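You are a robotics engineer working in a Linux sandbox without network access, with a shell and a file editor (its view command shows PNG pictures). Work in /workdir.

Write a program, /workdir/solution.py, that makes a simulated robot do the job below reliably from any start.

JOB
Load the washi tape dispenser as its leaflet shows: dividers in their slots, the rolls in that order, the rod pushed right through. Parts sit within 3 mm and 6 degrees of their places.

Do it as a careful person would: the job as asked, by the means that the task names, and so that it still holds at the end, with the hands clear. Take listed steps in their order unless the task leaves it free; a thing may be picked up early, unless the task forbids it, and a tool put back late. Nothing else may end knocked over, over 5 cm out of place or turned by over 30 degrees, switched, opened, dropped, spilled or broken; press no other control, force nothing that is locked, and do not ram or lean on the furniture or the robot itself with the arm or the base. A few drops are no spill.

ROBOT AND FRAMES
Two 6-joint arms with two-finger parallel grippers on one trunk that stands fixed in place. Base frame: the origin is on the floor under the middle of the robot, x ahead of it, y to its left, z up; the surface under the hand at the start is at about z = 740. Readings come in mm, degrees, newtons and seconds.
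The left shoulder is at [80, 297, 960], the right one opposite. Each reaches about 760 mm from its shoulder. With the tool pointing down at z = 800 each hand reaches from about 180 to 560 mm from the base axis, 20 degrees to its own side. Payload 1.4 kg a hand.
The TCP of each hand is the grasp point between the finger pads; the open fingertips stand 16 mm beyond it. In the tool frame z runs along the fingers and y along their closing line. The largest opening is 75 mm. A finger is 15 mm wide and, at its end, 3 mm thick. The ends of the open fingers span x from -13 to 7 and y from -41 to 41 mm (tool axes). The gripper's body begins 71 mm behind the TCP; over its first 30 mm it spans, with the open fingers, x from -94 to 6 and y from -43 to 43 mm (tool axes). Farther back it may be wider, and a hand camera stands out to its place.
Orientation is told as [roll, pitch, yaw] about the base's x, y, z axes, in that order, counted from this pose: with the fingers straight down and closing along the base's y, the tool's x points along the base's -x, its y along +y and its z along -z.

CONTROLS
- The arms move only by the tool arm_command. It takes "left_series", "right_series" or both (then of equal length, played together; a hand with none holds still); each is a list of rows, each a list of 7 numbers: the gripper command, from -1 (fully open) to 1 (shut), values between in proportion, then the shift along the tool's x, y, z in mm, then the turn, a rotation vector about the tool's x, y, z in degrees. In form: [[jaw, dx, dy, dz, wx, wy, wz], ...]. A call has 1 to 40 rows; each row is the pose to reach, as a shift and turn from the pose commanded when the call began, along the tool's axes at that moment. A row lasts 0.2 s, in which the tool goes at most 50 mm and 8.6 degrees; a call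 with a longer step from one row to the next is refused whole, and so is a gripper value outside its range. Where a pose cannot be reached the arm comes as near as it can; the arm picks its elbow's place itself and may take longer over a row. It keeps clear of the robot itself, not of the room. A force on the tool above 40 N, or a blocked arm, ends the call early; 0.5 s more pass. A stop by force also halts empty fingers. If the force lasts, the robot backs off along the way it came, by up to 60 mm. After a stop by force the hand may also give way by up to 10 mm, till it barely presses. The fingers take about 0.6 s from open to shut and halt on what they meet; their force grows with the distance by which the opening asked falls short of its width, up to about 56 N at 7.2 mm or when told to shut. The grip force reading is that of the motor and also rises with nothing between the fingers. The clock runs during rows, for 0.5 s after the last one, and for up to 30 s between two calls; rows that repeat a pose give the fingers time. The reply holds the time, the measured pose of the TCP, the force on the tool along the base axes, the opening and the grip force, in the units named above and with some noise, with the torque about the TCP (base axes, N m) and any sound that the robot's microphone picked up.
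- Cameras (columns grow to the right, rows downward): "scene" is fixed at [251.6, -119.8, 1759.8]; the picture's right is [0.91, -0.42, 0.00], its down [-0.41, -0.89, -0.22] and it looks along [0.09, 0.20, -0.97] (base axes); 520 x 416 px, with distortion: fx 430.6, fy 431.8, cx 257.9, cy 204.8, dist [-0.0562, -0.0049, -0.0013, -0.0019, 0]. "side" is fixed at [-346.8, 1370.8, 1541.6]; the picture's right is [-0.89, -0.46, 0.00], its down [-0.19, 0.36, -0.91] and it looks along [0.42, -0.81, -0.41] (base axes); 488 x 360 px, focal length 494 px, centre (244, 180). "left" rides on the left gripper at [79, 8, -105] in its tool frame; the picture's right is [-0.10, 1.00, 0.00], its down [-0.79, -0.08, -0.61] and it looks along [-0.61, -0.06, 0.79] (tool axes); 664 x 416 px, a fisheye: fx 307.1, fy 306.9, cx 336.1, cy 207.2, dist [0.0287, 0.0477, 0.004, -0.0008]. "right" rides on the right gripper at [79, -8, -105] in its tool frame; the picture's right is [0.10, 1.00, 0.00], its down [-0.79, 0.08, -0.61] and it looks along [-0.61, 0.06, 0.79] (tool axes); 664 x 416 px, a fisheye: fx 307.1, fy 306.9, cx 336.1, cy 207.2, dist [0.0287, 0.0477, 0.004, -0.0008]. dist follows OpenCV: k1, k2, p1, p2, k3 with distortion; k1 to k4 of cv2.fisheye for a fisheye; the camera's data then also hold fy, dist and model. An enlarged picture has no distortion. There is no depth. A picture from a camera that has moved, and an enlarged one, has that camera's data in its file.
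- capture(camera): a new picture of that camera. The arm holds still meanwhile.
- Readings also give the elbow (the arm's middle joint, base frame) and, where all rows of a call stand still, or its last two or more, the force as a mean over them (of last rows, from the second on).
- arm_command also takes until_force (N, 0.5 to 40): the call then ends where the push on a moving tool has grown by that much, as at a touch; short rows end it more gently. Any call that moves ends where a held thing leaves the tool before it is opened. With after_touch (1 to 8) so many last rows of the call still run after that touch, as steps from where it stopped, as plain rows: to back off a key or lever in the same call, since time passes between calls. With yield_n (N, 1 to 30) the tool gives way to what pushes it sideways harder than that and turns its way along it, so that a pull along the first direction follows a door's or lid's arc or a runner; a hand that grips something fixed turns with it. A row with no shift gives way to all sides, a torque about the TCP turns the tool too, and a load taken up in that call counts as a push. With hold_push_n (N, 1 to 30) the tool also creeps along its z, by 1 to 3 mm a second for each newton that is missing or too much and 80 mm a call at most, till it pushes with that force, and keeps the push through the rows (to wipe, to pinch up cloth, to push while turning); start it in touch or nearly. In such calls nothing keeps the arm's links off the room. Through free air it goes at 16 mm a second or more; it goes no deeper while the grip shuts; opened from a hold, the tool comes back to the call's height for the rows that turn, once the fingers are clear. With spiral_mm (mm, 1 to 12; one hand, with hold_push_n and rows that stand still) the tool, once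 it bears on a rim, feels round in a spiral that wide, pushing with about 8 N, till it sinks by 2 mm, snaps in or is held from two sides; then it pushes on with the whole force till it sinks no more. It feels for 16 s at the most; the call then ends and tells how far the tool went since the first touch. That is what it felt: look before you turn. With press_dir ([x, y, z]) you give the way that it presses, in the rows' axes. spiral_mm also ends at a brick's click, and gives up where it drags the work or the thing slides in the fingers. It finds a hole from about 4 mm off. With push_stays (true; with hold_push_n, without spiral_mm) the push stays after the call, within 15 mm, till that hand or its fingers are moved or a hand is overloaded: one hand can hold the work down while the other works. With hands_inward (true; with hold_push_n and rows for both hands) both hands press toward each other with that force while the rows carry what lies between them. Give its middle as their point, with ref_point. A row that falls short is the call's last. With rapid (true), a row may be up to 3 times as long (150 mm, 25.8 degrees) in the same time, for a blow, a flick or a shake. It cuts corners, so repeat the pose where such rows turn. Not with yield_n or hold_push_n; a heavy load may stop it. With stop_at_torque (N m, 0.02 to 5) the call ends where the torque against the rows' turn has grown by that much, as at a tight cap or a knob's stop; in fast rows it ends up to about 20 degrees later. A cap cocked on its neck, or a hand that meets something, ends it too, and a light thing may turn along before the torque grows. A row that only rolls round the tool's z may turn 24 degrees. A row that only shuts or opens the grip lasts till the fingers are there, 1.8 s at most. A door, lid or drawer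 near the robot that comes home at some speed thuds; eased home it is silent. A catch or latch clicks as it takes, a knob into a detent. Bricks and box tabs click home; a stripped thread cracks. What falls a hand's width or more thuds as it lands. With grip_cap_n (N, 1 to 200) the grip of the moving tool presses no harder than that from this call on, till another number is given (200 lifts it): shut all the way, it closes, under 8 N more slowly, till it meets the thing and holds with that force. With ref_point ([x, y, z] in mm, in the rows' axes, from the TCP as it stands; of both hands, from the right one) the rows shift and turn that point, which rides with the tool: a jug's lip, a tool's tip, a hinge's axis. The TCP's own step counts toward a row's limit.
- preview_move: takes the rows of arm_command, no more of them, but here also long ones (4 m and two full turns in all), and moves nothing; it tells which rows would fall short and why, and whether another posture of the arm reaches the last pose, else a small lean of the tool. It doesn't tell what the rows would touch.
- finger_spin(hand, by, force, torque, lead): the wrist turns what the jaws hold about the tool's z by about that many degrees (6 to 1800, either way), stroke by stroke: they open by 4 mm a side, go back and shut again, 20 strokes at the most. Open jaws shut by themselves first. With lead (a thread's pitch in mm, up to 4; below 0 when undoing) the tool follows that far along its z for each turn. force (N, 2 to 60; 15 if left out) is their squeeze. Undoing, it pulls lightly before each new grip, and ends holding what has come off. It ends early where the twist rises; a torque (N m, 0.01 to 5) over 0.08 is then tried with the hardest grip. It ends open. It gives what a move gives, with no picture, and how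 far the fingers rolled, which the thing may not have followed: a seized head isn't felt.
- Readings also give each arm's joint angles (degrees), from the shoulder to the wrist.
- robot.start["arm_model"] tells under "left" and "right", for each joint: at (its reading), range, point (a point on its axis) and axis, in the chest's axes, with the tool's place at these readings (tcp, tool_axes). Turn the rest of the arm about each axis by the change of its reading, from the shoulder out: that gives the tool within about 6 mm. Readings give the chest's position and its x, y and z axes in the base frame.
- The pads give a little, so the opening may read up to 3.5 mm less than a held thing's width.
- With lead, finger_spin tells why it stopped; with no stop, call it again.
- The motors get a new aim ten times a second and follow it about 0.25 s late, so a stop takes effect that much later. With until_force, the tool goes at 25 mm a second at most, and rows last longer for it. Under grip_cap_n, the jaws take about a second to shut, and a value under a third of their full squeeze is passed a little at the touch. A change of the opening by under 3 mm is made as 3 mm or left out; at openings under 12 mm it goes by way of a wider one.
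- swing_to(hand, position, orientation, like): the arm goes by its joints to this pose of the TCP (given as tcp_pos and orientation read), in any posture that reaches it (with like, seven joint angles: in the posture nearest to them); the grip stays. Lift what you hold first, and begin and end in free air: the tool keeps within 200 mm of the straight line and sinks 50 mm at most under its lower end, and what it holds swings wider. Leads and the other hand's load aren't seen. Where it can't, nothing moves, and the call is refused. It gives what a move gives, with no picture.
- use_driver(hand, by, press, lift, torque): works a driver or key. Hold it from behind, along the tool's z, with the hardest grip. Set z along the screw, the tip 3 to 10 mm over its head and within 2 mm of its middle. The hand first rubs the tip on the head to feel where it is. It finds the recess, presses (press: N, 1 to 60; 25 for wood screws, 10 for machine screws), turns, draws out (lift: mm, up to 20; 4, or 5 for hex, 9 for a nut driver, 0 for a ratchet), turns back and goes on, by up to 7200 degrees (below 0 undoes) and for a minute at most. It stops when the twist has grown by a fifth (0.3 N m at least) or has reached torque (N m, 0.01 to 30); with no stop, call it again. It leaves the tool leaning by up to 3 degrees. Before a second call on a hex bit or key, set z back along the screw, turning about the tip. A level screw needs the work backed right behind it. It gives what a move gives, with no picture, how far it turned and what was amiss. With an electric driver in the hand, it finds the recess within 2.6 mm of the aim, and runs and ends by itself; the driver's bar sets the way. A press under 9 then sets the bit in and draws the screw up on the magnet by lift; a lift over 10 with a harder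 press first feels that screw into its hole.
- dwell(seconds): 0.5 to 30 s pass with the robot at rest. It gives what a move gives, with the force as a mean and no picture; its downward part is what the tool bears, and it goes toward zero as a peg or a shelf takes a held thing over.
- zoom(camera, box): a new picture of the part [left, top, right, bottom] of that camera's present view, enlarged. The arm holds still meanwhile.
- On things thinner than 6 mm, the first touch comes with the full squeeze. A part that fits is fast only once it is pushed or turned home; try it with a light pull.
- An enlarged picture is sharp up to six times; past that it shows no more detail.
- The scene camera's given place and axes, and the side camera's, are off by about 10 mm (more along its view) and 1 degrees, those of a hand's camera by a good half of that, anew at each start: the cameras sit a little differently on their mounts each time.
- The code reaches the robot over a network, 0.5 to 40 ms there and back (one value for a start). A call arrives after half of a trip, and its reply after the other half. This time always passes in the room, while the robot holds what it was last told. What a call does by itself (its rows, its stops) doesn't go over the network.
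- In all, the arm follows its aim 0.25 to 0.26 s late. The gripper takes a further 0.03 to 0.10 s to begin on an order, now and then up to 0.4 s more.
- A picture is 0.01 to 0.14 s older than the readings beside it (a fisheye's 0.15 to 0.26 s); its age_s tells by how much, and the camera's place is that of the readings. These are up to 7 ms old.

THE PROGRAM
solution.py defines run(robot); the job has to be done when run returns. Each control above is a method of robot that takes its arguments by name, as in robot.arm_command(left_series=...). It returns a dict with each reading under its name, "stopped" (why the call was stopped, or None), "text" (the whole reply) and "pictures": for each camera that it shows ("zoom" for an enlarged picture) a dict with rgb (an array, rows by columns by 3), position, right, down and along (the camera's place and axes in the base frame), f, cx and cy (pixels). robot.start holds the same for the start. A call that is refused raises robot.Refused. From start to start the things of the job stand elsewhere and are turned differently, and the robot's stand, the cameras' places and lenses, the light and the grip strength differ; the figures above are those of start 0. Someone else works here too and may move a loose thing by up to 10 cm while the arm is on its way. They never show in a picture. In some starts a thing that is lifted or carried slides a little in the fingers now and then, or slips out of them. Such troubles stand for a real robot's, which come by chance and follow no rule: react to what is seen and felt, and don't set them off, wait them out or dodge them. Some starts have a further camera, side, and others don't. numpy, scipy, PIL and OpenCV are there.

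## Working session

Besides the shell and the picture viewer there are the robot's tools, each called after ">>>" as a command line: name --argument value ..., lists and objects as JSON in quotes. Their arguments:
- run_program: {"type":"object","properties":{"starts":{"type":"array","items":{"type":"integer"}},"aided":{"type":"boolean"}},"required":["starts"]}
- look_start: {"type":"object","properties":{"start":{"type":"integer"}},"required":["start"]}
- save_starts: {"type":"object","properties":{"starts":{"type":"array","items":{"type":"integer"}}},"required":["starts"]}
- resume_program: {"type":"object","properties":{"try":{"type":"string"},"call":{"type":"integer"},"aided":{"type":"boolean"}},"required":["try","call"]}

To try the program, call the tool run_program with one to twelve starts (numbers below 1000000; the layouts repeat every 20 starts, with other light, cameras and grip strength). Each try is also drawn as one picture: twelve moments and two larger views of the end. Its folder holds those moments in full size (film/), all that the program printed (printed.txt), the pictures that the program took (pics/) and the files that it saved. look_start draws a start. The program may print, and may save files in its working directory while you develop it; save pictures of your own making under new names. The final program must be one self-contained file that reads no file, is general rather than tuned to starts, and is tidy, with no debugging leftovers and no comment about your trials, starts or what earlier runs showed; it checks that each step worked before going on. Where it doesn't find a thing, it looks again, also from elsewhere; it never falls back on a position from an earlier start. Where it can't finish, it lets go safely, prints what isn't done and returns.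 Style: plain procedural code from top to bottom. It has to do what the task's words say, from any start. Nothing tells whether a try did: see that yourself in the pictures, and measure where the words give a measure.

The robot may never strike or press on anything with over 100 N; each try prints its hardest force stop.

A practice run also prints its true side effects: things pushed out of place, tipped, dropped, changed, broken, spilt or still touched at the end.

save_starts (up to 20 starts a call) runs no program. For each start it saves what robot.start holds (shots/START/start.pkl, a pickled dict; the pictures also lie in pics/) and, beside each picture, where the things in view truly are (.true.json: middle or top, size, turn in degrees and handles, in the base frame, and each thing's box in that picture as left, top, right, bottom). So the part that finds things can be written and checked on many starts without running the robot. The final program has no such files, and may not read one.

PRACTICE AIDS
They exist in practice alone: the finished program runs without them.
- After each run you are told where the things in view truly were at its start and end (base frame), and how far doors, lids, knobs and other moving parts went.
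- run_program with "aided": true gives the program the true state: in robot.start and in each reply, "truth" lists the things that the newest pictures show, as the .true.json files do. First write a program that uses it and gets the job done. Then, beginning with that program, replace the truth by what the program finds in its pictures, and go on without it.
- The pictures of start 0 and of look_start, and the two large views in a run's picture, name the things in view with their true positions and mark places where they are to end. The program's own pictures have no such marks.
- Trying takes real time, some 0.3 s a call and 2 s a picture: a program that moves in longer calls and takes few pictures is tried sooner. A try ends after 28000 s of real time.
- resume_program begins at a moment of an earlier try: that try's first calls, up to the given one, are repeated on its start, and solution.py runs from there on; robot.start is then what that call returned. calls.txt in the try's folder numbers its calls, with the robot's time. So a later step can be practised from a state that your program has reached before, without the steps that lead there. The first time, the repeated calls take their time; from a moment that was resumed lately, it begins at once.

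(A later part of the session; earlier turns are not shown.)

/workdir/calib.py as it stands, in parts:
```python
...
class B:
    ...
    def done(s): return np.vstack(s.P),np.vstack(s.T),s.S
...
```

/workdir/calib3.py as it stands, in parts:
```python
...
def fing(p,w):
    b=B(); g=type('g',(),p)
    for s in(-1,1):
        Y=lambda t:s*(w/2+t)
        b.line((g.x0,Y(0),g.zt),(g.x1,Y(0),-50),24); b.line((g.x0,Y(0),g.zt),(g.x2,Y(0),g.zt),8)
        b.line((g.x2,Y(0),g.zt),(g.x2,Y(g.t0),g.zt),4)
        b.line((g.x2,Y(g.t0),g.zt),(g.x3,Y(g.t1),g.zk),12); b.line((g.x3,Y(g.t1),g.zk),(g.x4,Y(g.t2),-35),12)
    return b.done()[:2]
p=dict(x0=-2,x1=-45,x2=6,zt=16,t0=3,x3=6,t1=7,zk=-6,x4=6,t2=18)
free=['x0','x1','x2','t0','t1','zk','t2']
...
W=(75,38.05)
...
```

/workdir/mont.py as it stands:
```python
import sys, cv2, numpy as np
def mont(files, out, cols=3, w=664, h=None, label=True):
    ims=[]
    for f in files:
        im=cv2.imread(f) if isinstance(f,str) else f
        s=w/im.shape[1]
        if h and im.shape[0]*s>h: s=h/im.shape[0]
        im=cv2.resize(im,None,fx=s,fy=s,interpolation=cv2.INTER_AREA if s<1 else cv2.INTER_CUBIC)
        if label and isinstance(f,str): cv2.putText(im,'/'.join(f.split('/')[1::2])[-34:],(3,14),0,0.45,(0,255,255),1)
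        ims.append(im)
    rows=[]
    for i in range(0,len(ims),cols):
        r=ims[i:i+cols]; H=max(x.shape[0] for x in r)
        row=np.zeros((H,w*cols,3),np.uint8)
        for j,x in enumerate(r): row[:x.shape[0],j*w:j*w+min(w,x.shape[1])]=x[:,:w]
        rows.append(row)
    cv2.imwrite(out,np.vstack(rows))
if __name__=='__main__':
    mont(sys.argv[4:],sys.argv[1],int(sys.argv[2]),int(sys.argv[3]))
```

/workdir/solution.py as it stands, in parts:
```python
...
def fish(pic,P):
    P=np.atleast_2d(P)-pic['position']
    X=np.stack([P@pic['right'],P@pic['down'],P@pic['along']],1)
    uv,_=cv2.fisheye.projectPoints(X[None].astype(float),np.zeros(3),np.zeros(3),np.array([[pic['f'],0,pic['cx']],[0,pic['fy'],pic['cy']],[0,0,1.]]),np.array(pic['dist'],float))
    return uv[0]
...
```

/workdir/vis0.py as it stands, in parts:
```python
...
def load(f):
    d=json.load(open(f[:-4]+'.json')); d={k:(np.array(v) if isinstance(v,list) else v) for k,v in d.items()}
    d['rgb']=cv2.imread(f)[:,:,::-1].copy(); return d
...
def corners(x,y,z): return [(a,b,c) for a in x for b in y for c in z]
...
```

View /workdir/v/a.png

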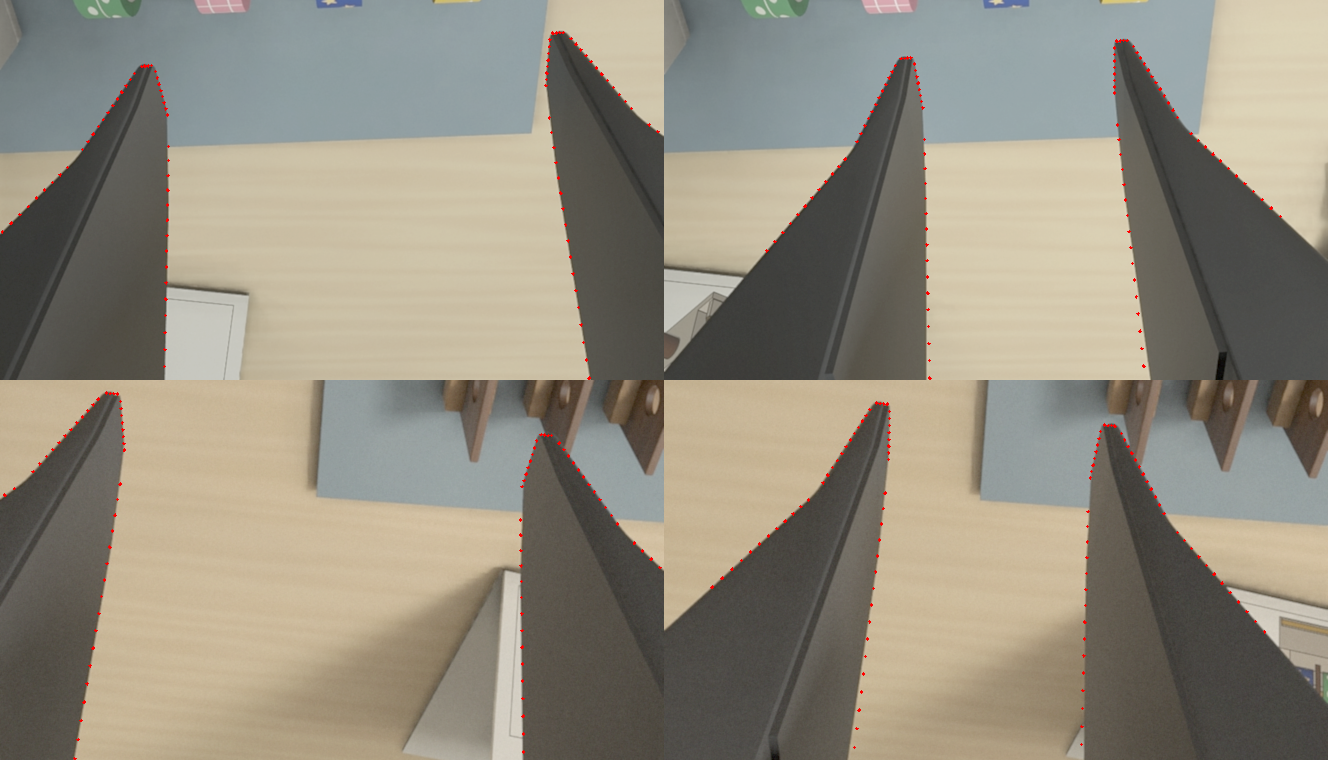

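```bash
cd /workdir; sed -i 's/b.line((g.x0,Y(0),g.zt),(g.x1,Y(0),-50),24)/b.line((g.x0,Y(0),g.zt),(g.x1,Y(g.toe),-50),24)/; s/^p=dict(x0=-2/p=dict(toe=0,x0=-2/; s/^free=\[/free=["toe",/' calib3.py; python3 calib3.py | sed -n '3p;$p'
mkdir -p src; cat > src/10_geometry.py <<'EOF'
"""Load the washi tape dispenser: dividers, rolls in the leaflet's order, then the rod.

The arm's readings are too coarse for the fits, so each part is steered by the hand
cameras: edge models of the dispenser, the parts and the fingers are fitted to
enlarged pictures. Lengths are in mm, angles in degrees, poses are 4 x 4 matrices.
"""
import cv2
import numpy as np
from numpy.linalg import inv, norm
from scipy.spatial import ConvexHull
from scipy.spatial.transform import Rotation

HANDS = ("left", "right")
OTHER = {"left": "right", "right": "left"}
TOOL_DOWN = np.diag([-1.0, 1.0, -1.0])
BOARD_Z = 748.0

# The dispenser's frame lies on the board under the middle of the trough,
# x away from the cutter, y along the rod towards the blind hole.
PITCH = 28.6
AXIS_Z = 37.4
WALL_Y = 64.9
WALL_TOP = 56.0
SLOT_TOP = 26.0
SLOT_FLOOR = 8.0


class Trouble(Exception):
    """A step that could not be done."""


# ---------------------------------------------------------------- poses

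def rotation(vector):
    return Rotation.from_rotvec(np.array(vector, float), degrees=True).as_matrix()


def rotvec(matrix):
    return Rotation.from_matrix(matrix).as_rotvec(degrees=True)


def frame(place=(0, 0, 0), axes=np.eye(3)):
    pose = np.eye(4)
    pose[:3, :3], pose[:3, 3] = axes, place
    return pose


def step(x=0.0, y=0.0, z=0.0, rx=0.0, ry=0.0, rz=0.0):
    return frame((x, y, z), rotation((rx, ry, rz)))


def twist(pose):
    """Shift and rotation vector of a pose: the inverse of step."""
    return np.r_[pose[:3, 3], rotvec(pose[:3, :3])]


def apply(pose, points):
    return np.asarray(points, float) @ pose[:3, :3].T + pose[:3, 3]


def shifted(pose, shift):
    return frame(pose[:3, 3] + shift, pose[:3, :3])


def tool_axes(yaw=0.0, lean_x=0.0, lean_y=0.0):
    """Fingers down, turned by yaw, then leaning to point towards +y and +x."""
    return rotation((0, -lean_x, 0)) @ rotation((lean_y, 0, 0)) @ rotation((0, 0, yaw)) @ TOOL_DOWN


# ---------------------------------------------------------------- edge models

def new_shape():
    """Edge points with their directions, convex solids, and cylinders about y."""
    return {"points": np.zeros((0, 3)), "ways": np.zeros((0, 3)), "solids": [], "drums": []}


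def line_points(a, b, spacing):
    a, b = np.array(a, float), np.array(b, float)
    length = norm(b - a)
    count = max(2, int(length / spacing))
    along = np.linspace(0.9, length - 0.9, count) / length
    return a + along[:, None] * (b - a), np.tile((b - a) / length, (count, 1))


def add_edges(shape, points, ways):
    shape["points"] = np.vstack([shape["points"], points])
    shape["ways"] = np.vstack([shape["ways"], ways])


def add_path(shape, corners, spacing=2.5):
    for a, b in zip(corners, corners[1:]):
        add_edges(shape, *line_points(a, b, spacing))


def add_solid(shape, corners):
    planes = np.unique(ConvexHull(np.array(corners, float)).equations.round(4), axis=0)
    shape["solids"].append(planes + [0, 0, 0, 0.3])


def box_corners(xs, ys, zs):
    return [(x, y, z) for x in xs for y in ys for z in zs]


def add_box(shape, xs, ys, zs, spacing=2.5, underside=True):
    for x, y in zip(np.repeat(xs, 2), np.tile(ys, 2)):
        add_path(shape, [(x, y, zs[0]), (x, y, zs[1])], spacing)
    for z in zs if underside else zs[1:]:
        add_path(shape, [(xs[i], ys[j], z) for i, j in ((0, 0), (0, 1), (1, 1), (1, 0), (0, 0))], spacing)
    add_solid(shape, box_corners(xs, ys, zs))


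def circle(radius, y, count, z=0.0):
    angles = np.arange(count) * 2 * np.pi / count
    return np.c_[radius * np.cos(angles), np.full(count, y), z + radius * np.sin(angles)]


def add_ring(shape, radius, y, count, z=0.0):
    add_edges(shape, circle(radius, y, count, z), np.cross(circle(1.0, 0.0, count), (0, 1, 0)))


def add_drum(shape, radius, y0, y1):
    shape["drums"].append((radius, y0, y1))
    add_solid(shape, np.vstack([circle(radius, y0, 20), circle(radius, y1, 20)]))


def dispenser_shape():
    shape = new_shape()
    add_box(shape, (-63.8, 35.7), (-64.8, 64.8), (0, 7.2), 4)
    add_box(shape, (-62.7, -55.9), (-62.6, 62.6), (7.2, 29.9), 4, False)
    add_box(shape, (-61.1, -57.4), (-62.6, 62.6), (29.9, 34), 4, False)
    add_solid(shape, box_corners((-12, 12), (-55, 55), (0, 14.1)))
    profile = [(0, 14.15), (10.1, 14.15), (22, SLOT_TOP), (28.35, SLOT_TOP)]
    beds = np.array([-55, -PITCH - 2.35, 2.35 - PITCH, -2.35, 2.35, PITCH - 2.35, PITCH + 2.35, 55]).reshape(4, 2)
    for side in (-1, 1):
        add_box(shape, (-35.7, 35.7), (side * 55.1, side * 64.8), (7.2, 55.75), 2.5, False)
        add_solid(shape, box_corners((side * 28.35, side * 35.7), (-55, 55), (0, SLOT_TOP)))
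        add_path(shape, [(side * 35.7, y, SLOT_TOP) for y in (-55, 55)], 4)
        for bed in beds:
            add_solid(shape, [(side * x, y, h) for x, z in profile[1:] for h in (0, z) for y in bed])
            for x, z in profile[1:3]:
                add_path(shape, [(side * x, y, z) for y in bed], 5)
        for y in beds.ravel()[1:-1]:
            add_path(shape, [(side * x, y, z) for x, z in profile])
    for y in (-64.8, -55.1, 55.1):
        add_ring(shape, 6.4, y, 20, AXIS_Z)
    return shape


def divider_shape():
    """The frame lies in the middle of the lower edge; the hole is nearer to the top."""
    shape = new_shape()
    add_box(shape, (-27.85, 27.85), (-1.88, 1.88), (0.15, 47.85), 1.3)
    for y in (-1.9, 1.9):
        add_ring(shape, 6.9, y, 24, 29.1)
    return shape


def roll_shape():
    shape = new_shape()
    add_drum(shape, 23, -10, 10)
    for y in (-10, 10):
        add_ring(shape, 23, y, 80)
        add_ring(shape, 16.5, y, 30)
    return shape


def rod_shape():
    """The frame lies where the shaft leaves the knob, y towards the tip."""
    shape = new_shape()
    add_drum(shape, 5.95, 0, 122)
    add_drum(shape, 11.8, -18.5, 0)
    for radius, y, count in ((11.7, 0, 32), (11.2, -19.3, 32), (5.95, 0.1, 12), (3.95, 125, 20)):
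        add_ring(shape, radius, y, count)
    return shape


def hand_shape(width):
    """The fingers' outline as their own camera sees it, and the gripper's bulk."""
    shape = new_shape()
    for side in (-1, 1):
        outline = [(-52.3, 0.6, -50), (-7.7, 0, 16), (5.5, 0, 16), (5.5, 2.8, 16), (6, 7.3, -11.8), (6, 17, -35)]
        outline = [(x, side * (width / 2 + y), z) for x, y, z in outline]
        add_path(shape, outline, 1.5)
        for near, far in (((17, -9, 4), (-12, -28, 8.5)), ((-12, -28, 8.5), (-71, -75, 33))):
            add_solid(shape, [(x, side * (width / 2 + y), z) for z, back, thick in (near, far)
                              for x in (7, back) for y in (-0.8, thick)])
    add_solid(shape, box_corners((-94, 8), (-55, 55), (-110, -69)))
    add_solid(shape, box_corners((-76, -12), (-32, 32), (-200, -110)))
    return shape


DISPENSER, DIVIDER, ROLL, ROD = dispenser_shape(), divider_shape(), roll_shape(), rod_shape()


EOF
cat > src/20_fit.py <<'EOF'
# ---------------------------------------------------------------- fitting models to pictures

def camera_pose(picture):
    axes = np.column_stack([picture["right"], picture["down"], picture["along"]])
    return frame(picture["position"], Rotation.from_matrix(axes).as_matrix())


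def project(lens, points):
    """Pixels of points given in the camera's frame; enlarged pictures have no distortion."""
    flat = points[..., :2] / np.maximum(points[..., 2:], 1.0)
    if lens.get("model") == "fisheye":
        radius = np.maximum(norm(flat, axis=-1, keepdims=True), 1e-9)
        angle = np.arctan(radius)
        flat = flat / radius * angle * (1 + sum(k * angle ** (2 * i + 2) for i, k in enumerate(lens["dist"])))
    return flat * (lens["f"], lens.get("fy", lens["f"])) + (lens["cx"], lens["cy"])


def make_view(picture, pose):
    """A picture prepared for edge fitting, taken by a camera at the given pose."""
    image = cv2.GaussianBlur(16 * np.sqrt(picture["rgb"].astype(np.float32) + 4), (0, 0), 0.9)
    grain = np.median(norm(cv2.Sobel(image, -1, 1, 0), axis=2)) / 8
    small = cv2.resize(image, None, fx=0.5, fy=0.5, interpolation=cv2.INTER_AREA)
    gx, gy = cv2.Sobel(small, -1, 1, 0) / 8, cv2.Sobel(small, -1, 0, 1) / 8
    angles = np.arange(8) * np.pi / 8
    slopes = [norm(gx * np.cos(a) + gy * np.sin(a), axis=2).astype(np.float32) for a in angles]
    maps = []
    for k in range(8):
        edge = np.clip((slopes[k] - 2.5 * slopes[k - 4] - grain) / 9, 0, 1).astype(np.float32)
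        maps.append(cv2.GaussianBlur(cv2.dilate(edge, np.ones((2, 2))), (0, 0), 1.0)[::2, ::2])
    return {"lens": picture, "pose": pose, "image": image, "least": max(1.6, 3 * grain), "maps": np.array(maps)}


def hidden(shape, pose, eye, points):
    """Which points lie behind or within the shape's solids, seen from the eye."""
    eye, points = apply(inv(pose), eye), apply(inv(pose), points)
    covered = np.zeros(len(points), bool)
    for planes in shape["solids"]:
        rate = (points - eye) @ planes[:, :3].T
        rate[rate == 0] = 1e-12
        cross = -(planes[:, :3] @ eye + planes[:, 3]) / rate
        covered |= np.where(rate < 0, cross, 0).max(1) < np.where(rate > 0, cross, 1).min(1).clip(max=1)
    return covered


def visible_edges(view, shape, pose, screens):
    """The shape's edge points, with their directions, that the view should show."""
    eye = view["pose"][:3, 3]
    points, ways = [shape["points"]], [shape["ways"]]
    x, _, z = apply(inv(pose), eye)
    for radius, y0, y1 in shape["drums"]:
        if np.hypot(x, z) > radius:
            for angle in np.arctan2(z, x) + np.array([-1, 1]) * np.arccos(radius / np.hypot(x, z)):
                ends = [(radius * np.cos(angle), y, radius * np.sin(angle)) for y in (y0, y1)]
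                for kept, new in zip((points, ways), line_points(*ends, 1.5)):
                    kept.append(new)
    points, ways = np.vstack(points), np.vstack(ways)
    placed = apply(pose, points)
    seen = ~hidden(shape, pose, eye, placed) if shape.get("opaque", True) else np.ones(len(points), bool)
    for other, other_pose in screens:
        seen &= ~hidden(other, other_pose, eye, placed)
    local = apply(inv(view["pose"]), placed)
    pixels = project(view["lens"], local)
    seen &= (local[:, 2] > 20) & (pixels > 4).all(1) & (pixels < np.array(view["image"].shape[1::-1]) - 5).all(1)
    return points[seen], ways[seen]


def edge_pixels(view, pose, points, ways):
    """Pixels of edge points and the edges' normals in the picture."""
    to_camera = inv(view["pose"]) @ pose
    pixels = project(view["lens"], apply(to_camera, points))
    along = project(view["lens"], apply(to_camera, points + 0.1 * ways)) - pixels
    return pixels, along[:, ::-1] * (1, -1) / np.maximum(norm(along, axis=1, keepdims=True), 1e-9)


def nearest_edges(view, pixels, normals, reach):
    """How far along each normal the likeliest edge lies, and how strong it is (0 to 1)."""
    offsets = np.arange(-int(reach) - 3, int(reach) + 4, dtype=float)
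    lines = []
    for aside in (-2, 0, 2):
        at = pixels[:, None] + offsets[:, None] * normals[:, None] + aside * normals[:, None, ::-1] * (1, -1)
        lines.append(cv2.remap(view["image"], at.astype(np.float32), None, cv2.INTER_LINEAR,
                               borderMode=cv2.BORDER_REPLICATE))
    profile = sum(lines) / 3
    slope = norm(profile[:, 2:] - profile[:, :-2], axis=2) / 2
    slope -= 0.5 * norm(lines[2] - lines[0], axis=2)[:, 1:-1] / 4
    before, here, after = slope[:, :-2], slope[:, 1:-1], slope[:, 2:]
    places = offsets[2:-2] + np.clip((after - before) / (2 * (2 * here - before - after) + 1e-6), -0.5, 0.5)
    strength = np.where((here > before) & (here >= after) & (here > view["least"]), np.sqrt(np.clip(here / 14, 0, 1)), 0)
    best = (strength * np.exp(-(places / reach) ** 2)).argmax(1)
    rows = np.arange(len(best))
    return places[rows, best], strength[rows, best]


def refine(views, shape, pose, guess, spread, screens, reaches=(7, 5, 3, 2)):
    """Draw the model onto the nearest edges. Gives the pose and each view's share of met edges."""
    weights = 1 / np.array(spread, float) ** 2
    shares = []
    for reach in reaches:
        matches = []
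        for view in views:
            points, ways = visible_edges(view, shape, pose, screens)
            if len(points) >= 12:
                pixels, normals = edge_pixels(view, pose, points, ways)
                offset, strength = nearest_edges(view, pixels, normals, reach)
                matches.append((view, points, normals, pixels + offset[:, None] * normals, strength))
        for _ in range(3):
            stiffness, pull, shares = np.diag(weights), -weights * twist(inv(guess) @ pose), []
            for view, points, normals, found, strength in matches:
                to_camera = inv(view["pose"]) @ pose
                local = apply(to_camera, points)
                miss = ((found - project(view["lens"], local)) * normals).sum(1)
                slope = np.c_[normals, -(normals * local[:, :2]).sum(1) / local[:, 2]]
                slope = slope * view["lens"]["f"] / local[:, 2:] @ to_camera[:3, :3]
                jacobian = np.c_[slope, np.radians(np.cross(points, slope))]
                trust = 0.3 * strength / (1 + (miss / (0.4 * reach)) ** 2) ** 2
                stiffness += jacobian.T @ (trust[:, None] * jacobian)
                pull += jacobian.T @ (trust * miss)
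                shares.append((float((strength * np.exp(-(miss / 1.5) ** 2)).sum()), len(points)))
            pose = pose @ step(*np.linalg.solve(stiffness, pull))
    met, shown = np.sum(shares, axis=0) if shares else (0, 0)
    return pose, met / (shown + 15)


def best_shift(view, shape, pose, screens, span):
    """Slide the model across the picture by up to span mm. Gives the match and the pose."""
    points, ways = visible_edges(view, shape, pose, screens)
    if len(points) < 12:
        return 0.0, pose
    thin = len(points) // 250 + 1
    points, ways = points[::thin], ways[::thin]
    pixels, normals = edge_pixels(view, pose, points, ways)
    cell = 4 * apply(inv(view["pose"]) @ pose, points)[:, 2].mean() / view["lens"]["f"]
    cells = int(min(60, np.ceil(span / cell)))
    maps = np.pad(view["maps"], ((0, 0), (cells, cells + 1), (cells, cells + 1)))
    bins = np.round(np.arctan2(normals[:, 1], normals[:, 0]) * 8 / np.pi).astype(int) % 8
    total = np.zeros((2 * cells + 1, 2 * cells + 1), np.float32)
    for k, (u, v) in zip(bins, np.round(pixels / 4).astype(int)):
        total += maps[k, v:v + 2 * cells + 1, u:u + 2 * cells + 1]
    v, u = np.unravel_index(total.argmax(), total.shape)
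    shift = view["pose"][:3, :2] @ [u - cells, v - cells] * cell
    return total.max() / (len(points) + 15 / thin), shifted(pose, shift)


def locate(views, shape, guess, spread, screens, trials, span, keep=4):
    """Slide each trial pose over the first view, refine the best ones, and give the winner."""
    slid = sorted((best_shift(views[0], shape, trial, screens, span) for trial in trials), key=lambda s: -s[0])
    starts = [guess] + [pose for _, pose in slid[:keep]]
    return max((refine(views, shape, pose, guess, spread, screens) for pose in starts), key=lambda fit: fit[1])


def swings(view, pose, turns, scales):
    """Trial poses: turned about the line of sight and moved along it."""
    eye = view["pose"][:3, 3]
    sight = pose[:3, 3] - eye
    return [frame(eye + scale * sight, rotation(turn * sight / norm(sight)) @ pose[:3, :3])
            for turn in turns for scale in scales]


EOF
cat > src/30_arm.py <<'EOF'
# ---------------------------------------------------------------- the arms

JOINTS = [0, 1, 3, 4, 5, 6]


def new_rig(robot):
    """All that the program knows while it runs."""
    rig = {"robot": robot, "readings": dict(robot.start), "dispenser": None, "seated": []}
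    for hand in HANDS:
        lens = robot.start["pictures"][hand]
        rig[hand] = {"lens": lens, "mount": inv(read_pose(rig, hand)) @ camera_pose(lens), "jaw": -1.0,
                     "error": np.zeros(6), "held": None}
    return rig


def call(rig, control, **arguments):
    reply = getattr(rig["robot"], control)(**arguments)
    rig["readings"].update(reply)
    return reply


def reading(rig, hand, name):
    return np.array(rig["readings"][hand + "_" + name], float)


def read_pose(rig, hand):
    axes = Rotation.from_euler("xyz", reading(rig, hand, "orientation"), degrees=True).as_matrix()
    return frame(reading(rig, hand, "tcp_pos"), axes @ TOOL_DOWN)


def tool_pose(rig, hand):
    """Where the tool truly is: the reading, corrected by what the camera last saw."""
    read, error = read_pose(rig, hand), rig[hand]["error"]
    return frame(read[:3, 3] + error[:3], rotation(error[3:]) @ read[:3, :3])


def gap(goal, pose):
    """Shift and turn from a pose to a goal, along the base axes."""
    return np.r_[goal[:3, 3] - pose[:3, 3], rotvec(goal[:3, :3] @ pose[:3, :3].T)]


def play(rig, hand, changes, **options):
    """Run rows given as shifts and turns along the base axes."""
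    axes = read_pose(rig, hand)[:3, :3]
    rows = [[rig[hand]["jaw"], *map(float, np.r_[change[:3] @ axes, change[3:] @ axes])] for change in changes]
    return call(rig, "arm_command", **{hand + "_series": rows}, **options)


def move(rig, hand, goal, pace=30.0, **options):
    """Go straight to a pose, by at most pace mm a row."""
    change = gap(goal, tool_pose(rig, hand))
    count = int(min(38, max(1, np.ceil(norm(change[:3]) / pace), np.ceil(norm(change[3:]) / 7))))
    return play(rig, hand, [change * min(1, (i + 1) / count) for i in range(count + 1)], **options)


def set_jaws(rig, hand, width, **options):
    rig[hand]["jaw"] = float(np.clip(1 - width / 37.5, -1, 1))
    return play(rig, hand, [np.zeros(6)] * 3, **options)


# ---------------------------------------------------------------- looking with a hand

def hand_screens(rig):
    """The hands, as things that hide others."""
    return [(hand_shape(float(reading(rig, hand, "width"))), tool_pose(rig, hand)) for hand in HANDS]


def look(rig, hand, points, margin=12):
    """An enlarged picture from a hand's camera that holds these points."""
    pose, lens = tool_pose(rig, hand) @ rig[hand]["mount"], rig[hand]["lens"]
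    size = np.array(lens["rgb"].shape[1::-1])
    pixels = np.clip(project(lens, apply(inv(pose), points)), 0, size)
    half = np.clip(np.ptp(pixels, axis=0).max() / 2 + margin, 50, size.min() / 2 - 1)
    middle = np.clip((pixels.min(0) + pixels.max(0)) / 2, half, size - half)
    box = [int(edge) for edge in (*(middle - half), *(middle + half))]
    return make_view(rig["robot"].zoom(camera=hand, box=box)["pictures"]["zoom"], pose)


def calibrate_mount(rig, hand):
    """Find where the camera sits on the hand from the outline of the open fingers."""
    tool = tool_pose(rig, hand)
    fingers = dict(hand_shape(float(reading(rig, hand, "width"))), opaque=False)
    view = look(rig, hand, apply(tool, box_corners([5], (-50, 50), (16, -30))), 20)
    trials = swings(view, tool, [0], np.arange(0.88, 1.13, 0.02))
    found, share = locate([view], fingers, tool, (8, 8, 8, 0.3, 0.3, 0.3), [], trials, 16)
    if share > 0.55:
        rig[hand]["mount"] = inv(found) @ view["pose"]
    return share


def dispenser_points(rig):
    return apply(rig["dispenser"], box_corners((-50, 36), (-65, 65), (10, WALL_TOP)))


def sight_dispenser(rig, hand, view, screens, span):
    """Fit the dispenser in a hand's view, and correct that hand's pose and the view's by it."""
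    known = rig["dispenser"]
    wide = span > 10
    trials = swings(view, known, range(-8, 9, 2) if wide else (-1.5, 0, 1.5), (0.92, 0.96, 1, 1.04, 1.08) if wide else (0.98, 1, 1.02))
    found, share = locate([view], DISPENSER, known, (20, 20, 20, 6, 6, 6), screens, trials, span, 4 if wide else 2)
    if share > 0.35:
        view["pose"] = known @ inv(found) @ view["pose"]
        rig[hand]["error"] = gap(view["pose"] @ inv(rig[hand]["mount"]), read_pose(rig, hand))
    return share


EOF
cat > dbg.py <<'EOF'
# ---- development only
import time as _time
_LOG=[]
def log(*a):
    s=' '.join(np.array2string(x,precision=2,suppress_small=True,max_line_width=200) if isinstance(x,np.ndarray) else (f'{x:.2f}' if isinstance(x,(float,np.floating)) else str(x)) for x in a)
    with open('log.txt','a') as f: f.write(s+'\n')
_N=[0]
def draw(view,items,name,screens=()):
    im=view['lens']['rgb'][:,:,::-1].copy()
    for (shape,pose),col in zip(items,[(0,0,255),(0,255,0),(255,0,255),(0,255,255)]*3):
        p,w=visible_edges(view,shape,pose,[s for s in screens if s[0] is not shape])
        if len(p):
            for u,v in edge_pixels(view,pose,p,w)[0]: cv2.circle(im,(int(u*16),int(v*16)),14,col,-1,shift=4)
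    _N[0]+=1; cv2.imwrite(f'o{_N[0]:03d}_{name}.jpg',im,[1,88])
def truth(robot,name):
    t=robot.start['truth']
    t=t['things'] if isinstance(t,dict) else t
    return [x for x in t if name in x['name']]
EOF
cat > exp.py <<'EOF'
def run(robot):
    import pickle
    rig=new_rig(robot)
    D=np.array(truth(robot,'green')[0]['centre'])+[-4,-124,0]
    rig['dispenser']=frame((D[0]+14,D[1],748)); W=rig['dispenser']
    move(rig,'left',frame((320,300,980),tool_axes())); move(rig,'right',frame((320,-300,980),tool_axes()))
    for h in HANDS:
        m0=rig[h]['mount']; s=calibrate_mount(rig,h); log('mount',h,s,twist(rig[h]['mount'])-twist(m0))
    data=[]
    def see(h,span,tag):
        t=_time.process_time()
        v=look(rig,h,dispenser_points(rig),25 if span>10 else 5); s=sight_dispenser(rig,h,v,hand_screens(rig),span)
        log(tag,h,'share',s,'true',twist(inv(W)@tool_pose(rig,h)@frame(axes=TOOL_DOWN)),'err',rig[h]['error'],'cpu',_time.process_time()-t)
        data.append((h,reading(rig,h,'joint angles'),read_pose(rig,h),tool_pose(rig,h),tag))
        if span>10: draw(v,[(DISPENSER,W)],tag,hand_screens(rig))
    h='right'
    for p,a in [((0,0,130),(0,10,0)),((0,-120,130),(0,30,0)),((0,-120,110),(90,0,10)),((0,-90,120),(90,15,30)),((-60,-60,150),(45,0,0)),((0,0,100),(0,25,0))]:
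        move(rig,h,W@frame(p,tool_axes(*a))); see(h,30,'big')
    goal=tool_pose(rig,h); r0=read_pose(rig,h)
    for d in [(0,1,0)]*4+[(0,-1,0)]*6+[(1,0,0)]*4+[(-1,0,0)]*5+[(0,0,-1)]*4+[(0,0,0)]*2:
        play(rig,h,[np.r_[d,0,0,0.]]*2); log('step',d,gap(read_pose(rig,h),r0),reading(rig,h,'contact_force'))
        if d[1]: see(h,5,'s')
    for k in range(4):
        move(rig,h,shifted(goal,np.array([(20,0,0),(0,20,0),(0,-20,10),(0,0,30)][k])))
        for i in range(6):
            move(rig,h,goal); log('servo',k,i,gap(tool_pose(rig,h),goal))
        see(h,5,'servo')
    pickle.dump(data,open('data.pkl','wb'))
EOF
cat > mk.sh <<'EOF'
#!/bin/bash
cd /workdir; cat src/*.py dbg.py "$@" > solution.py; python3 -c "import solution"
EOF
chmod +x mk.sh; ./mk.sh exp.py
```

```text
0.16214499097247792 {'toe': 2.51, 'x0': -8.27, 'x1': -63.24, 'x2': 5.99, 'zt': 16.0, 't0': 2.8, 'x3': 6.0, 't1': 7.44, 'zk': -11.38, 'x4': 6.0, 't2': 17.11}
[-0.32 -0.33  0.86  0.65  0.01 -0.04] [2.83 3.29 6.08 0.37 0.2  0.31]
```

>>> run_program --starts '[1]' --aided true

```text
start 1: the program ran to its end; ended at 75 s after 83 calls; force stops 0; side effects: none; picture: runs/006_start1/film.png
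truly, at the start (base frame, mm): wooden divider middle [434.0, -204.0, 772.0], turned -90.0 degrees; wooden divider middle [434.0, -244.0, 772.0], turned -90.0 degrees; wooden divider middle [434.0, -284.0, 772.0], turned -90.0 degrees; pink washi roll middle [404.0, 192.0, 771.0], turned 0.0 degrees; yellow washi roll middle [404.0, 296.0, 771.0], turned 0.0 degrees; green washi roll middle [404.0, 140.0, 771.0], turned 0.0 degrees; blue washi roll middle [404.0, 244.0, 771.0], turned 0.0 degrees; knobbed rod middle [299.0, -241.0, 766.0], turned 1.0 degrees; tape dispenser middle [400.0, 16.0, 776.0], turned -90.0 degrees; tape project board middle [384.0, -4.0, 753.0], turned -90.0 degrees; dispenser leaflet middle [663.0, 2.0, 873.0], turned -93.0 degrees
truly, at the end (base frame, mm): wooden divider middle [434.0, -204.0, 772.0], turned -90.0 degrees; wooden divider middle [434.0, -244.0, 772.0], turned -90.0 degrees; wooden divider middle [434.0, -284.0, 772.0], turned -90.0 degrees; pink washi roll middle [404.0, 192.0, 771.0], turned 0.0 degrees; yellow washi roll middle [404.0, 296.0, 771.0], turned 0.0 degrees; green washi roll middle [404.0, 140.0, 771.0], turned 0.0 degrees; blue washi roll middle [404.0, 244.0, 771.0], turned 0.0 degrees; knobbed rod middle [299.0, -241.0, 766.0], turned 1.0 degrees; tape dispenser middle [400.0, 16.0, 776.0], turned -90.0 degrees; tape project board middle [384.0, -4.0, 753.0], turned -90.0 degrees; dispenser leaflet middle [663.0, 2.0, 873.0], turned -93.0 degrees; painting cloth middle [611.0, 507.0, 760.0], its own corners [[593.0, 504.0, 741.0], [552.0, 426.0, 747.0], [656.0, 477.0, 741.0], [706.0, 613.0, 758.0]], 29% lying open
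```

```bash
cd /workdir; cat runs/006_start1/log.txt | sed 's/  */ /g' | cut -c1-150
```

```text
mount left 0.62 [-1.28 3.98 -5.73 0.25 -0.09 -0.23]
mount right 0.72 [ 0.92 1.62 7.88 -0.06 0.01 -0.17]
big right share 0.74 true [ -4.03 6.52 128.06 2.7 -10.65 1.18] err [-3.63 6.72 -0.94 2.49 -0.64 0.79] cpu 0.39
big right share 0.73 true [ 0.46 -120.11 134.03 0.03 -30.43 -0.96] err [-3.44 6.09 3.23 2.16 -1.17 1.18] cpu 0.39
big right share 0.69 true [ 0.68 -120.96 108.92 4.41 -11.97 89.98] err [-1.82 5.34 0.42 1.81 -1.96 0.53] cpu 0.46
big right share 0.70 true [ -1.77 -89.26 123.45 12.08 -34.77 92.25] err [-3.87 6.24 5.05 1.41 -2.25 1.09] cpu 0.44
big right share 0.68 true [-58.91 -59.8 143.05 2.67 -0.15 44.03] err [-2.61 6.9 -2.85 2.29 -1.15 0.51] cpu 0.43
big right share 0.73 true [ -1.38 -1.67 102.18 1.65 -23.23 -0.18] err [-3.48 5.73 0.38 2.38 -0.65 0.86] cpu 0.45
step (0, 1, 0) [ 0.5 1.3 0.2 0.09 -0.1 0.04] [-2.5 -2.8 -0.4]
s right share 0.70 true [ -0.81 -0.68 102.28 1.76 -23.33 -0.15] err [-3.41 5.42 0.28 2.39 -0.64 0.87] cpu 0.20
step (0, 1, 0) [ 0.1 2.9 -0.4 0.09 -0.1 0.04] [-2.4 -3. 0. ]
s right share 0.71 true [ -1.16 1. 101.66 1.8 -23.31 -0.17] err [-3.36 5.5 0.26 2.43 -0.62 0.86] cpu 0.21
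step (0, 1, 0) [-0.3 3.8 -0.1 0.18 -0.1 -0.02] [-2.5 -2.8 -1.1]
s right share 0.71 true [ -1.97 1.93 101.82 1.84 -23.29 -0.19] err [-3.77 5.53 0.12 2.38 -0.61 0.91] cpu 0.23
step (0, 1, 0) [ 0.7 5.2 0.4 0.18 -0.1 -0.02] [-2.3 -2.4 -0.3]
s right share 0.70 true [ -0.91 3.4 102.44 1.81 -23.29 -0.19] err [-3.71 5.6 0.24 2.35 -0.61 0.91] cpu 0.19
step (0, -1, 0) [-0.1 4.8 -0.3 0.09 -0. 0.04] [ 0.3 0.4 -0.2]
s right share 0.71 true [ -1.52 2.87 101.62 1.76 -23.2 -0.16] err [-3.52 5.47 0.12 2.38 -0.61 0.86] cpu 0.20
step (0, -1, 0) [-0.5 3.1 -1.5 -0.09 0.1 -0.04] [ 1.5 2.1 -0.2]
s right share 0.71 true [ -2.53 1.97 100.41 1.59 -23.05 -0.12] err [-4.13 6.27 0.11 2.4 -0.56 0.94] cpu 0.19
step (0, -1, 0) [-1.4 1.8 -1.5 -0.09 0.2 -0.14] [ 3.2 2.1 -0.3]
s right share 0.71 true [ -3.71 0.8 100.32 1.54 -22.98 -0.1 ] err [-4.41 6.4 0.02 2.35 -0.59 1.04] cpu 0.19
step (0, -1, 0) [-0.9 0.7 -0.8 0. 0.1 -0.2] [2.4 2.7 0.5]
s right share 0.71 true [ -4.09 0.35 100.92 1.63 -23.05 -0.11] err [-5.29 7.05 -0.08 2.35 -0.57 1.12] cpu 0.19
step (0, -1, 0) [-1.1 0.2 -0.6 0. 0.1 -0.3] [1.9 2.4 0.8]
s right share 0.70 true [ -4.33 -0.1 101.2 1.63 -23.07 -0.13] err [-5.33 7.1 -0. 2.34 -0.58 1.2 ] cpu 0.19
step (0, -1, 0) [-0.8 -0.8 -0.8 0. 0.1 -0.4] [ 0.3 0.3 -0.6]
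s right share 0.71 true [ -3.86 -0.96 100.85 1.62 -23.09 -0.26] err [-5.16 7.24 -0.15 2.36 -0.62 1.17] cpu 0.20
step (1, 0, 0) [ 0.7 0. 0.5 0.09 -0. -0.46] [-1.9 -1. 0.3]
step (1, 0, 0) [ 1.9 -1.2 0.2 0.09 -0. -0.46] [-2.6 -1.5 -0.5]
step (1, 0, 0) [ 1.9 -1.2 0.2 0.09 -0. -0.46] [-2.5 -2.3 0.9]
step (1, 0, 0) [ 3.8 -1.3 0.2 0.09 -0.1 -0.46] [-2.3 -1.4 0. ]
step (-1, 0, 0) [ 2.9 -0.6 0.2 0.09 -0. -0.36] [1.9 1.8 0.2]
step (-1, 0, 0) [ 1.8 -1.5 -1.2 -0.09 0.1 -0.34] [1. 2. 1.1]
step (-1, 0, 0) [ 1.3 -0.8 -0.6 -0.09 0.1 -0.24] [ 1.6 1.6 -0.1]
step (-1, 0, 0) [ 0.2 -1.7 -1.3 -0.18 0.2 -0.28] [-0.4 0.7 -0.5]
step (-1, 0, 0) [-0.5 -1.2 -1. -0.18 0.2 -0.18] [ 1.3 1.8 -0.4]
step (0, 0, -1) [-1.7 -1.6 -1.3 -0.18 0.2 -0.18] [1.9 2.2 0.5]
step (0, 0, -1) [-1.3 -2. -2.3 -0.18 0.2 -0.18] [2.6 1.3 1.2]
step (0, 0, -1) [-1.8 -1.3 -2.7 -0.18 0.2 -0.18] [-0.2 0.3 0. ]
step (0, 0, -1) [-1.3 -0.9 -2.7 0. 0.1 -0.2] [ 0.9 -0.4 0.6]
step (0, 0, 0) [-1.3 -0.9 -2.7 -0.09 0.1 -0.24] [0.3 0.4 0.5]
step (0, 0, 0) [-1.4 -0.9 -2.7 -0.09 0.1 -0.24] [0. 0.2 1. ]
servo 0 0 [ 0.52 -0.5 -1.93 -0.02 0.23 0.13]
servo 0 1 [0.62 0.3 0.57 0.08 0.13 0.16]
servo 0 2 [0.52 0.3 0.57 0.08 0.13 0.16]
servo 0 3 [-1.58 0.1 -0.43 0.08 -0.35 -0.16]
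servo 0 4 [ 1.12 0.5 1.47 -0.01 -0.25 -0.19]
servo 0 5 [-0.78 -1.4 -0.73 -0.29 0.04 -0.2 ]
servo right share 0.70 true [ -1.47 -3.58 101.57 1.32 -23.25 -0.46] err [-4.47 6.72 -0.03 2.39 -0.68 1.03] cpu 0.20
servo 1 0 [ 0.31 -0.01 -1.51 -0.17 0.08 -0.3 ]
servo 1 1 [ 0.21 0.19 0.69 0.1 -0.13 0.01]
servo 1 2 [-0.29 0.19 -0.21 0.01 -0.13 -0.03]
servo 1 3 [-0.69 -0.21 0.09 0.01 -0.13 -0.03]
servo 1 4 [ 0.01 -0.61 0.59 0.01 -0.13 -0.03]
servo 1 5 [ 1.31 0.89 0.89 -0.09 0.37 0.05]
servo right share 0.72 true [ -0.69 -0.12 104.24 1.74 -22.99 -0.02] err [-5.09 7.38 1.14 2.53 -0.81 1.16] cpu 0.20
servo 2 0 [-1.71 -0.75 2.06 0.05 0.14 0.27]
servo 2 1 [ 0.09 -0.15 -0.04 -0.13 -0.06 0.18]
servo 2 2 [ 0.59 0.75 -0.54 -0.03 -0.04 -0.18]
servo 2 3 [ 0.39 -0.55 -1.44 -0.12 0.06 -0.31]
servo 2 4 [ 0.59 0.05 0.16 0.15 -0.16 0.1 ]
servo 2 5 [-0.31 0.25 0.16 0.06 -0.15 0.06]
servo right share 0.70 true [ -0.23 -3.47 101.11 1.5 -23.22 -0.33] err [-3.63 5.33 -0.09 2.35 -0.64 0.92] cpu 0.20
servo 3 0 [-0.35 -0.51 1.93 -0.02 0.11 -0.13]
servo 3 1 [-0.15 -0.61 -0.47 -0.12 0. 0.13]
servo 3 2 [-0.35 -0.61 -0.87 -0.12 0.1 0.13]
servo 3 3 [-0.05 -0.31 -0.77 0.07 -0.19 0.1 ]
servo 3 4 [ 0.85 0.39 0.03 0.25 -0.29 0.07]
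servo 3 5 [-0.05 0.89 1.23 -0.12 -0. 0.23]
servo right share 0.71 true [ -1.72 -0.37 103.6 1.63 -23.24 0.04] err [-3.92 5.73 0.1 2.41 -0.65 0.91] cpu 0.20
```

```bash
cd /workdir; python3 - <<'EOF'
import re
s=open('src/10_geometry.py').read()
s=s.replace("[(-52.3, 0.6, -50), (-7.7, 0, 16), (5.5, 0, 16), (5.5, 2.8, 16), (6, 7.3, -11.8), (6, 17, -35)]","[(-63.2, 2.5, -50), (-8.3, 0, 16), (6, 0, 16), (6, 2.8, 16), (6, 7.45, -11.4), (6, 17.1, -35)]")
s=s.replace("(((17, -9, 4), (-12, -28, 8.5)), ((-12, -28, 8.5), (-71, -75, 33)))","(((17, -9, 4), (-12, -33, 8.5)), ((-12, -33, 8.5), (-71, -82, 33)))")
open('src/10_geometry.py','w').write(s)
s=open('src/30_arm.py').read()
s=s.replace("(8, 8, 8, 0.3, 0.3, 0.3)","(8, 8, 8, 0.5, 0.5, 0.5)")
s=s.replace('''def play(''','''def kinematics(rig, hand, angles):
    """The tool's pose at these joint angles, and its Jacobian (per degree)."""
    model = rig["robot"].start["arm_model"][hand]
    chain, axes, points = frame(rig["robot"].start["chest position"]), [], []
    for joint, angle in zip(JOINTS, angles):
        axis, point = np.array(model["axis"][joint]), np.array(model["point"][joint])
        axes.append(chain[:3, :3] @ axis)
        points.append(apply(chain, point))
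        turn = rotation(axis * (angle - model["at"][joint]))
        chain = chain @ frame(point - turn @ point, turn)
    pose = chain @ frame(model["tcp"], np.array(model["tool_axes"]).T)
    return pose, np.vstack([np.radians(np.cross(axes, pose[:3, 3] - np.array(points))).T, np.transpose(axes)])


def leeway(rig, hand, goal):
    """Degrees that the tightest joint has left at this pose; below 0 where it can't be reached."""
    error = rig[hand]["error"]
    goal = frame(goal[:3, 3] - error[:3], rotation(-error[3:]) @ goal[:3, :3])
    low, high = np.array(rig["robot"].start["arm_model"][hand]["range"])[JOINTS].T
    angles, scale = np.array([20.0, 35, 85, 50, 90, 0]), np.array([1, 1, 1, 3, 3, 3])
    for _ in range(30):
        pose, jacobian = kinematics(rig, hand, angles)
        miss, jacobian = gap(goal, pose) * scale, jacobian * scale[:, None]
        if norm(miss) < 0.5:
            return min((angles - low).min(), (high - angles).min(), (angles[2] - 20) / 2)
        change = np.linalg.solve(jacobian.T @ jacobian + 0.02 * np.eye(6), jacobian.T @ miss)
        angles = angles + change * min(1, 25 / np.abs(change).max())
    return -10 - norm(miss)


def play(''')
open('src/30_arm.py','w').write(s)
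EOF
./mk.sh; cat > t1.py <<'EOF'
from solution import *
import pickle
class Rb: start=pickle.load(open('shots/0/start.pkl','rb'))
rig=new_rig(Rb)
for D in [(350,66),(350,-84),(350,116),(400,-84),(450,66),(500,16),(450,-34)]:
    W=frame((D[0]+14,D[1],748)); print(D)
    f=lambda h,p,a: int(leeway(rig,h,W@frame(p,tool_axes(*a))))
    print('  div hi',[f('right',(2,28,113),(0,l)) for l in range(15,56,5)],'pick',[f('right',(22,-220,41),(0,l)) for l in range(15,56,10)],' roll hi',[f('left',(-6,-43,118),(0,l)) for l in range(15,56,5)],'pick',[f('left',(-16,280,52),(0,l)) for l in range(15,56,10)])
    print('  obs L',f('left',(-40,200,190),(-70,10,-30)),'obs R',f('right',(-40,-200,190),(70,10,30)),end=' ')
    for ly in (0,15,35): print('rod',ly,[(f('right',(-115,-320,22),(90,lx,ly)),f('right',(0,-90,41),(90,lx,ly))) for lx in (-15,0,15)],end='')
    print()
EOF
python3 t1.py
```

```text
(350, 66)
  div hi [15, 19, 22, 25, 28, 31, 33, 35, 37] pick [47, 49, 39, 30, 22]  roll hi [35, 38, 40, 43, 45, 47, 49, 49, 45] pick [43, 32, 22, 12, 4]
  obs L 30 obs R 46 rod 0 [(39, 17), (25, 31), (12, 38)]rod 15 [(36, 30), (21, 38), (7, 46)]rod 35 [(24, 39), (21, 47), (7, 47)]
(350, -84)
  div hi [38, 41, 43, 46, 48, 50, 49, 45, 41] pick [50, 39, 29, 19, 11]  roll hi [4, 11, 15, 19, 22, 25, 27, 30, 32] pick [46, 36, 27, 18, 10]
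  obs L 47 obs R 28 rod 0 [(14, 31), (10, 46), (6, 47)]rod 15 [(4, 37), (-1, 49), (-9, 39)]rod 35 [(-8, 41), (-18, 42), (-30, 33)]
(350, 116)
  div hi [-21, -2, 8, 13, 17, 20, 23, 26, 28] pick [44, 49, 46, 38, 31]  roll hi [41, 43, 45, 48, 50, 49, 45, 41, 37] pick [46, 36, 26, 17, 9]
  obs L 23 obs R 47 rod 0 [(44, 6), (31, 22), (20, 31)]rod 15 [(38, 23), (24, 32), (11, 40)]rod 35 [(33, 35), (19, 42), (5, 49)]
(400, -84)
  div hi [32, 35, 38, 41, 43, 46, 48, 51, 48] pick [45, 51, 41, 31, 22]  roll hi [-32, -19, 3, 11, 16, 20, 23, 26, 29] pick [47, 48, 37, 28, 19]
  obs L 43 obs R 28 rod 0 [(16, 23), (13, 39), (11, 48)]rod 15 [(8, 29), (3, 43), (-1, 49)]rod 35 [(-3, 36), (-11, 40), (-20, 41)]
(450, 66)
  div hi [-39, -28, -12, 8, 14, 19, 23, 26, 29] pick [32, 39, 45, 51, 43]  roll hi [20, 24, 28, 32, 35, 38, 41, 43, 46] pick [42, 48, 46, 35, 26]
  obs L 29 obs R 38 rod 0 [(39, -35), (45, 11), (33, 25)]rod 15 [(35, -10), (37, 22), (29, 34)]rod 35 [(25, 20), (24, 32), (24, 41)]
(500, 16)
  div hi [-39, -30, -12, 9, 16, 21, 25, 28, 31] pick [25, 34, 41, 47, 51]  roll hi [-32, -14, 8, 15, 20, 25, 28, 32, 34] pick [34, 42, 48, 47, 38]
  obs L 29 obs R 31 rod 0 [(33, -50), (34, 3), (35, 23)]rod 15 [(27, -32), (27, 17), (27, 31)]rod 35 [(17, 7), (15, 26), (13, 37)]
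(450, -34)
  div hi [16, 21, 25, 29, 32, 35, 38, 41, 43] pick [36, 43, 49, 44, 36]  roll hi [-27, -12, 9, 15, 20, 23, 27, 30, 33] pick [42, 48, 46, 36, 27]
  obs L 38 obs R 32 rod 0 [(26, 6), (26, 27), (25, 37)]rod 15 [(18, 18), (16, 32), (15, 42)]rod 35 [(7, 26), (2, 37), (-2, 46)]
```

```bash
cd /workdir; cat > exp.py <<'EOF'
def pw(rig,pose): return twist(inv(rig['dispenser'])@pose)
def see_disp(rig,h,span,extra=None):
    pts=dispenser_points(rig)
    if extra is not None: pts=np.vstack([pts,extra])
    v=look(rig,h,pts,25 if span>10 else 5)
    scr=hand_screens(rig)+rig['seated']+[(rig[k]['held'][0],tool_pose(rig,k)@rig[k]['held'][1]) for k in HANDS if rig[k]['held']]
    s=sight_dispenser(rig,h,v,scr,span)
    v['share']=s
    return v
def see_held(rig,h,span,tag,spread=(3,.7,3,1,4,1)):
    shape,G=rig[h]['held']
    pts=apply(tool_pose(rig,h)@G,shape['points'])
    vs=[see_disp(rig,OTHER[h],5,pts),see_disp(rig,h,span,pts)]
    guess=tool_pose(rig,h)@G; scr=hand_screens(rig)+rig['seated']+[(DISPENSER,rig['dispenser'])]
    pose,s=locate(vs,shape,guess,spread,scr,[guess@step(ry=a) for a in(-4,0,4)],4,2)
    if s>.3: rig[h]['held']=(shape,inv(tool_pose(rig,h))@pose)
    log(tag,'shares',vs[0]['share'],vs[1]['share'],s,'part',pw(rig,pose),'dG',twist(inv(guess)@pose),'F',reading(rig,h,'contact_force'))
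    for v in vs: draw(v,[(shape,pose),(DISPENSER,rig['dispenser'])],tag,scr+[(shape,pose)])
    return pose
def held(rig,h): return tool_pose(rig,h)@rig[h]['held'][1]
def put(rig,h,goal,**k): return move(rig,h,goal@inv(rig[h]['held'][1]),**k)
def run(robot):
    rig=new_rig(robot)
    D=np.array(truth(robot,'green')[0]['centre'])+[-4,-124,0]
    rig['dispenser']=frame((D[0]+14,D[1],748)); W=rig['dispenser']
    move(rig,'left',frame((320,300,980),tool_axes())); move(rig,'right',frame((320,-300,980),tool_axes()))
    for h in HANDS:
        m0=rig[h]['mount']; s=calibrate_mount(rig,h); log('mount',h,s,twist(rig[h]['mount'])-twist(m0))
    move(rig,'left',W@frame((-40,200,190),tool_axes(-70,10,-30))); log(see_disp(rig,'left',40)['share'])
    h='right'; lean=30
    move(rig,h,W@frame((0,-30,130),tool_axes(0,lean))); log(see_disp(rig,h,30)['share'])
    grasp=frame((2,0,41),tool_axes(0,lean))
    for k in range(3):
        part=W@step(20,-220-40*k,0)
        rig[h]['jaw']=1-22/37.5
        move(rig,h,shifted(part@grasp,(0,0,70)))
        for up,span in((45,15),(0,4),(0,3)):
            move(rig,h,shifted(part@grasp,(0,0,up)),pace=12)
            v=look(rig,h,apply(part,DIVIDER['points']),30); scr=hand_screens(rig)
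            p,s=locate([v],DIVIDER,part,(span,span,span,1.5,1.5,3),scr,swings(v,part,(-3,0,3),(.94,1,1.06)),span)
            log('pick',s,twist(inv(part)@p),'tool',twist(inv(p@grasp)@tool_pose(rig,h))); draw(v,[(DIVIDER,p)],'pick',scr); part=p
        G=inv(tool_pose(rig,h))@part
        r=set_jaws(rig,h,0); log('closed',reading(rig,h,'width'),reading(rig,h,'grip_force'),r['time_s'])
        t=twist(grasp@G); rig[h]['held']=(DIVIDER,inv(grasp)@step(t[0],0,t[2],0,t[4],0))
        move(rig,h,shifted(tool_pose(rig,h),(0,0,25)),pace=8); move(rig,h,shifted(tool_pose(rig,h),(0,0,48)))
        y=(1-k)*PITCH
        put(rig,h,W@step(0,y,72)); see_held(rig,h,12,'high')
        goal=W@step(-2.5,y,34,ry=7)
        for i in range(3):
            put(rig,h,goal,pace=10); p=see_held(rig,h,4,'hover')
            if abs(pw(rig,p)[1]-y)<.6 and abs(pw(rig,p)[0]+2.5)<1: break
        for z in(30,28,26,24):
            e=gap(W@step(-2.5,y,z,ry=7),held(rig,h)) if z==30 else np.array([0,0,-2.,0,0,0])
            play(rig,h,[e/2,e,e]); log('down',z,pw(rig,held(rig,h)),reading(rig,h,'contact_force'))
        see_held(rig,h,4,'touch')
        play(rig,h,[np.array([0,a,0,0,0,0.]) for a in(.7,1.4,2.1,2.8,2.1,1.4,.7,0,-.7,-1.4,-2.1,-2.8,-2.1,-1.4,-.7,0,0)]); see_held(rig,h,4,'swept')
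        e=np.array([4.5,0,0,0,0,0]); play(rig,h,[e/3,e*2/3,e,e]); see_held(rig,h,4,'side')
        for j in range(4):
            e=np.array([0,0,-5,0,-2 if j<3 else -1,0]); p=held(rig,h); tc=tool_pose(rig,h)[:3,3]
            e[:3]+=np.cross(np.radians(e[3:]),tc-apply(p,(28,0,0)))
            play(rig,h,[e*i/4 for i in(1,2,3,4,4)]); p=see_held(rig,h,4,'sink')
            if j==1 and pw(rig,p)[2]>23: return
        set_jaws(rig,h,14); rig[h]['held']=None; rig['seated'].append((DIVIDER,W@step(0,y,8)))
        move(rig,h,shifted(tool_pose(rig,h),(0,0,45)),pace=8)
EOF
./mk.sh exp.py
```

```text
(no output)
```

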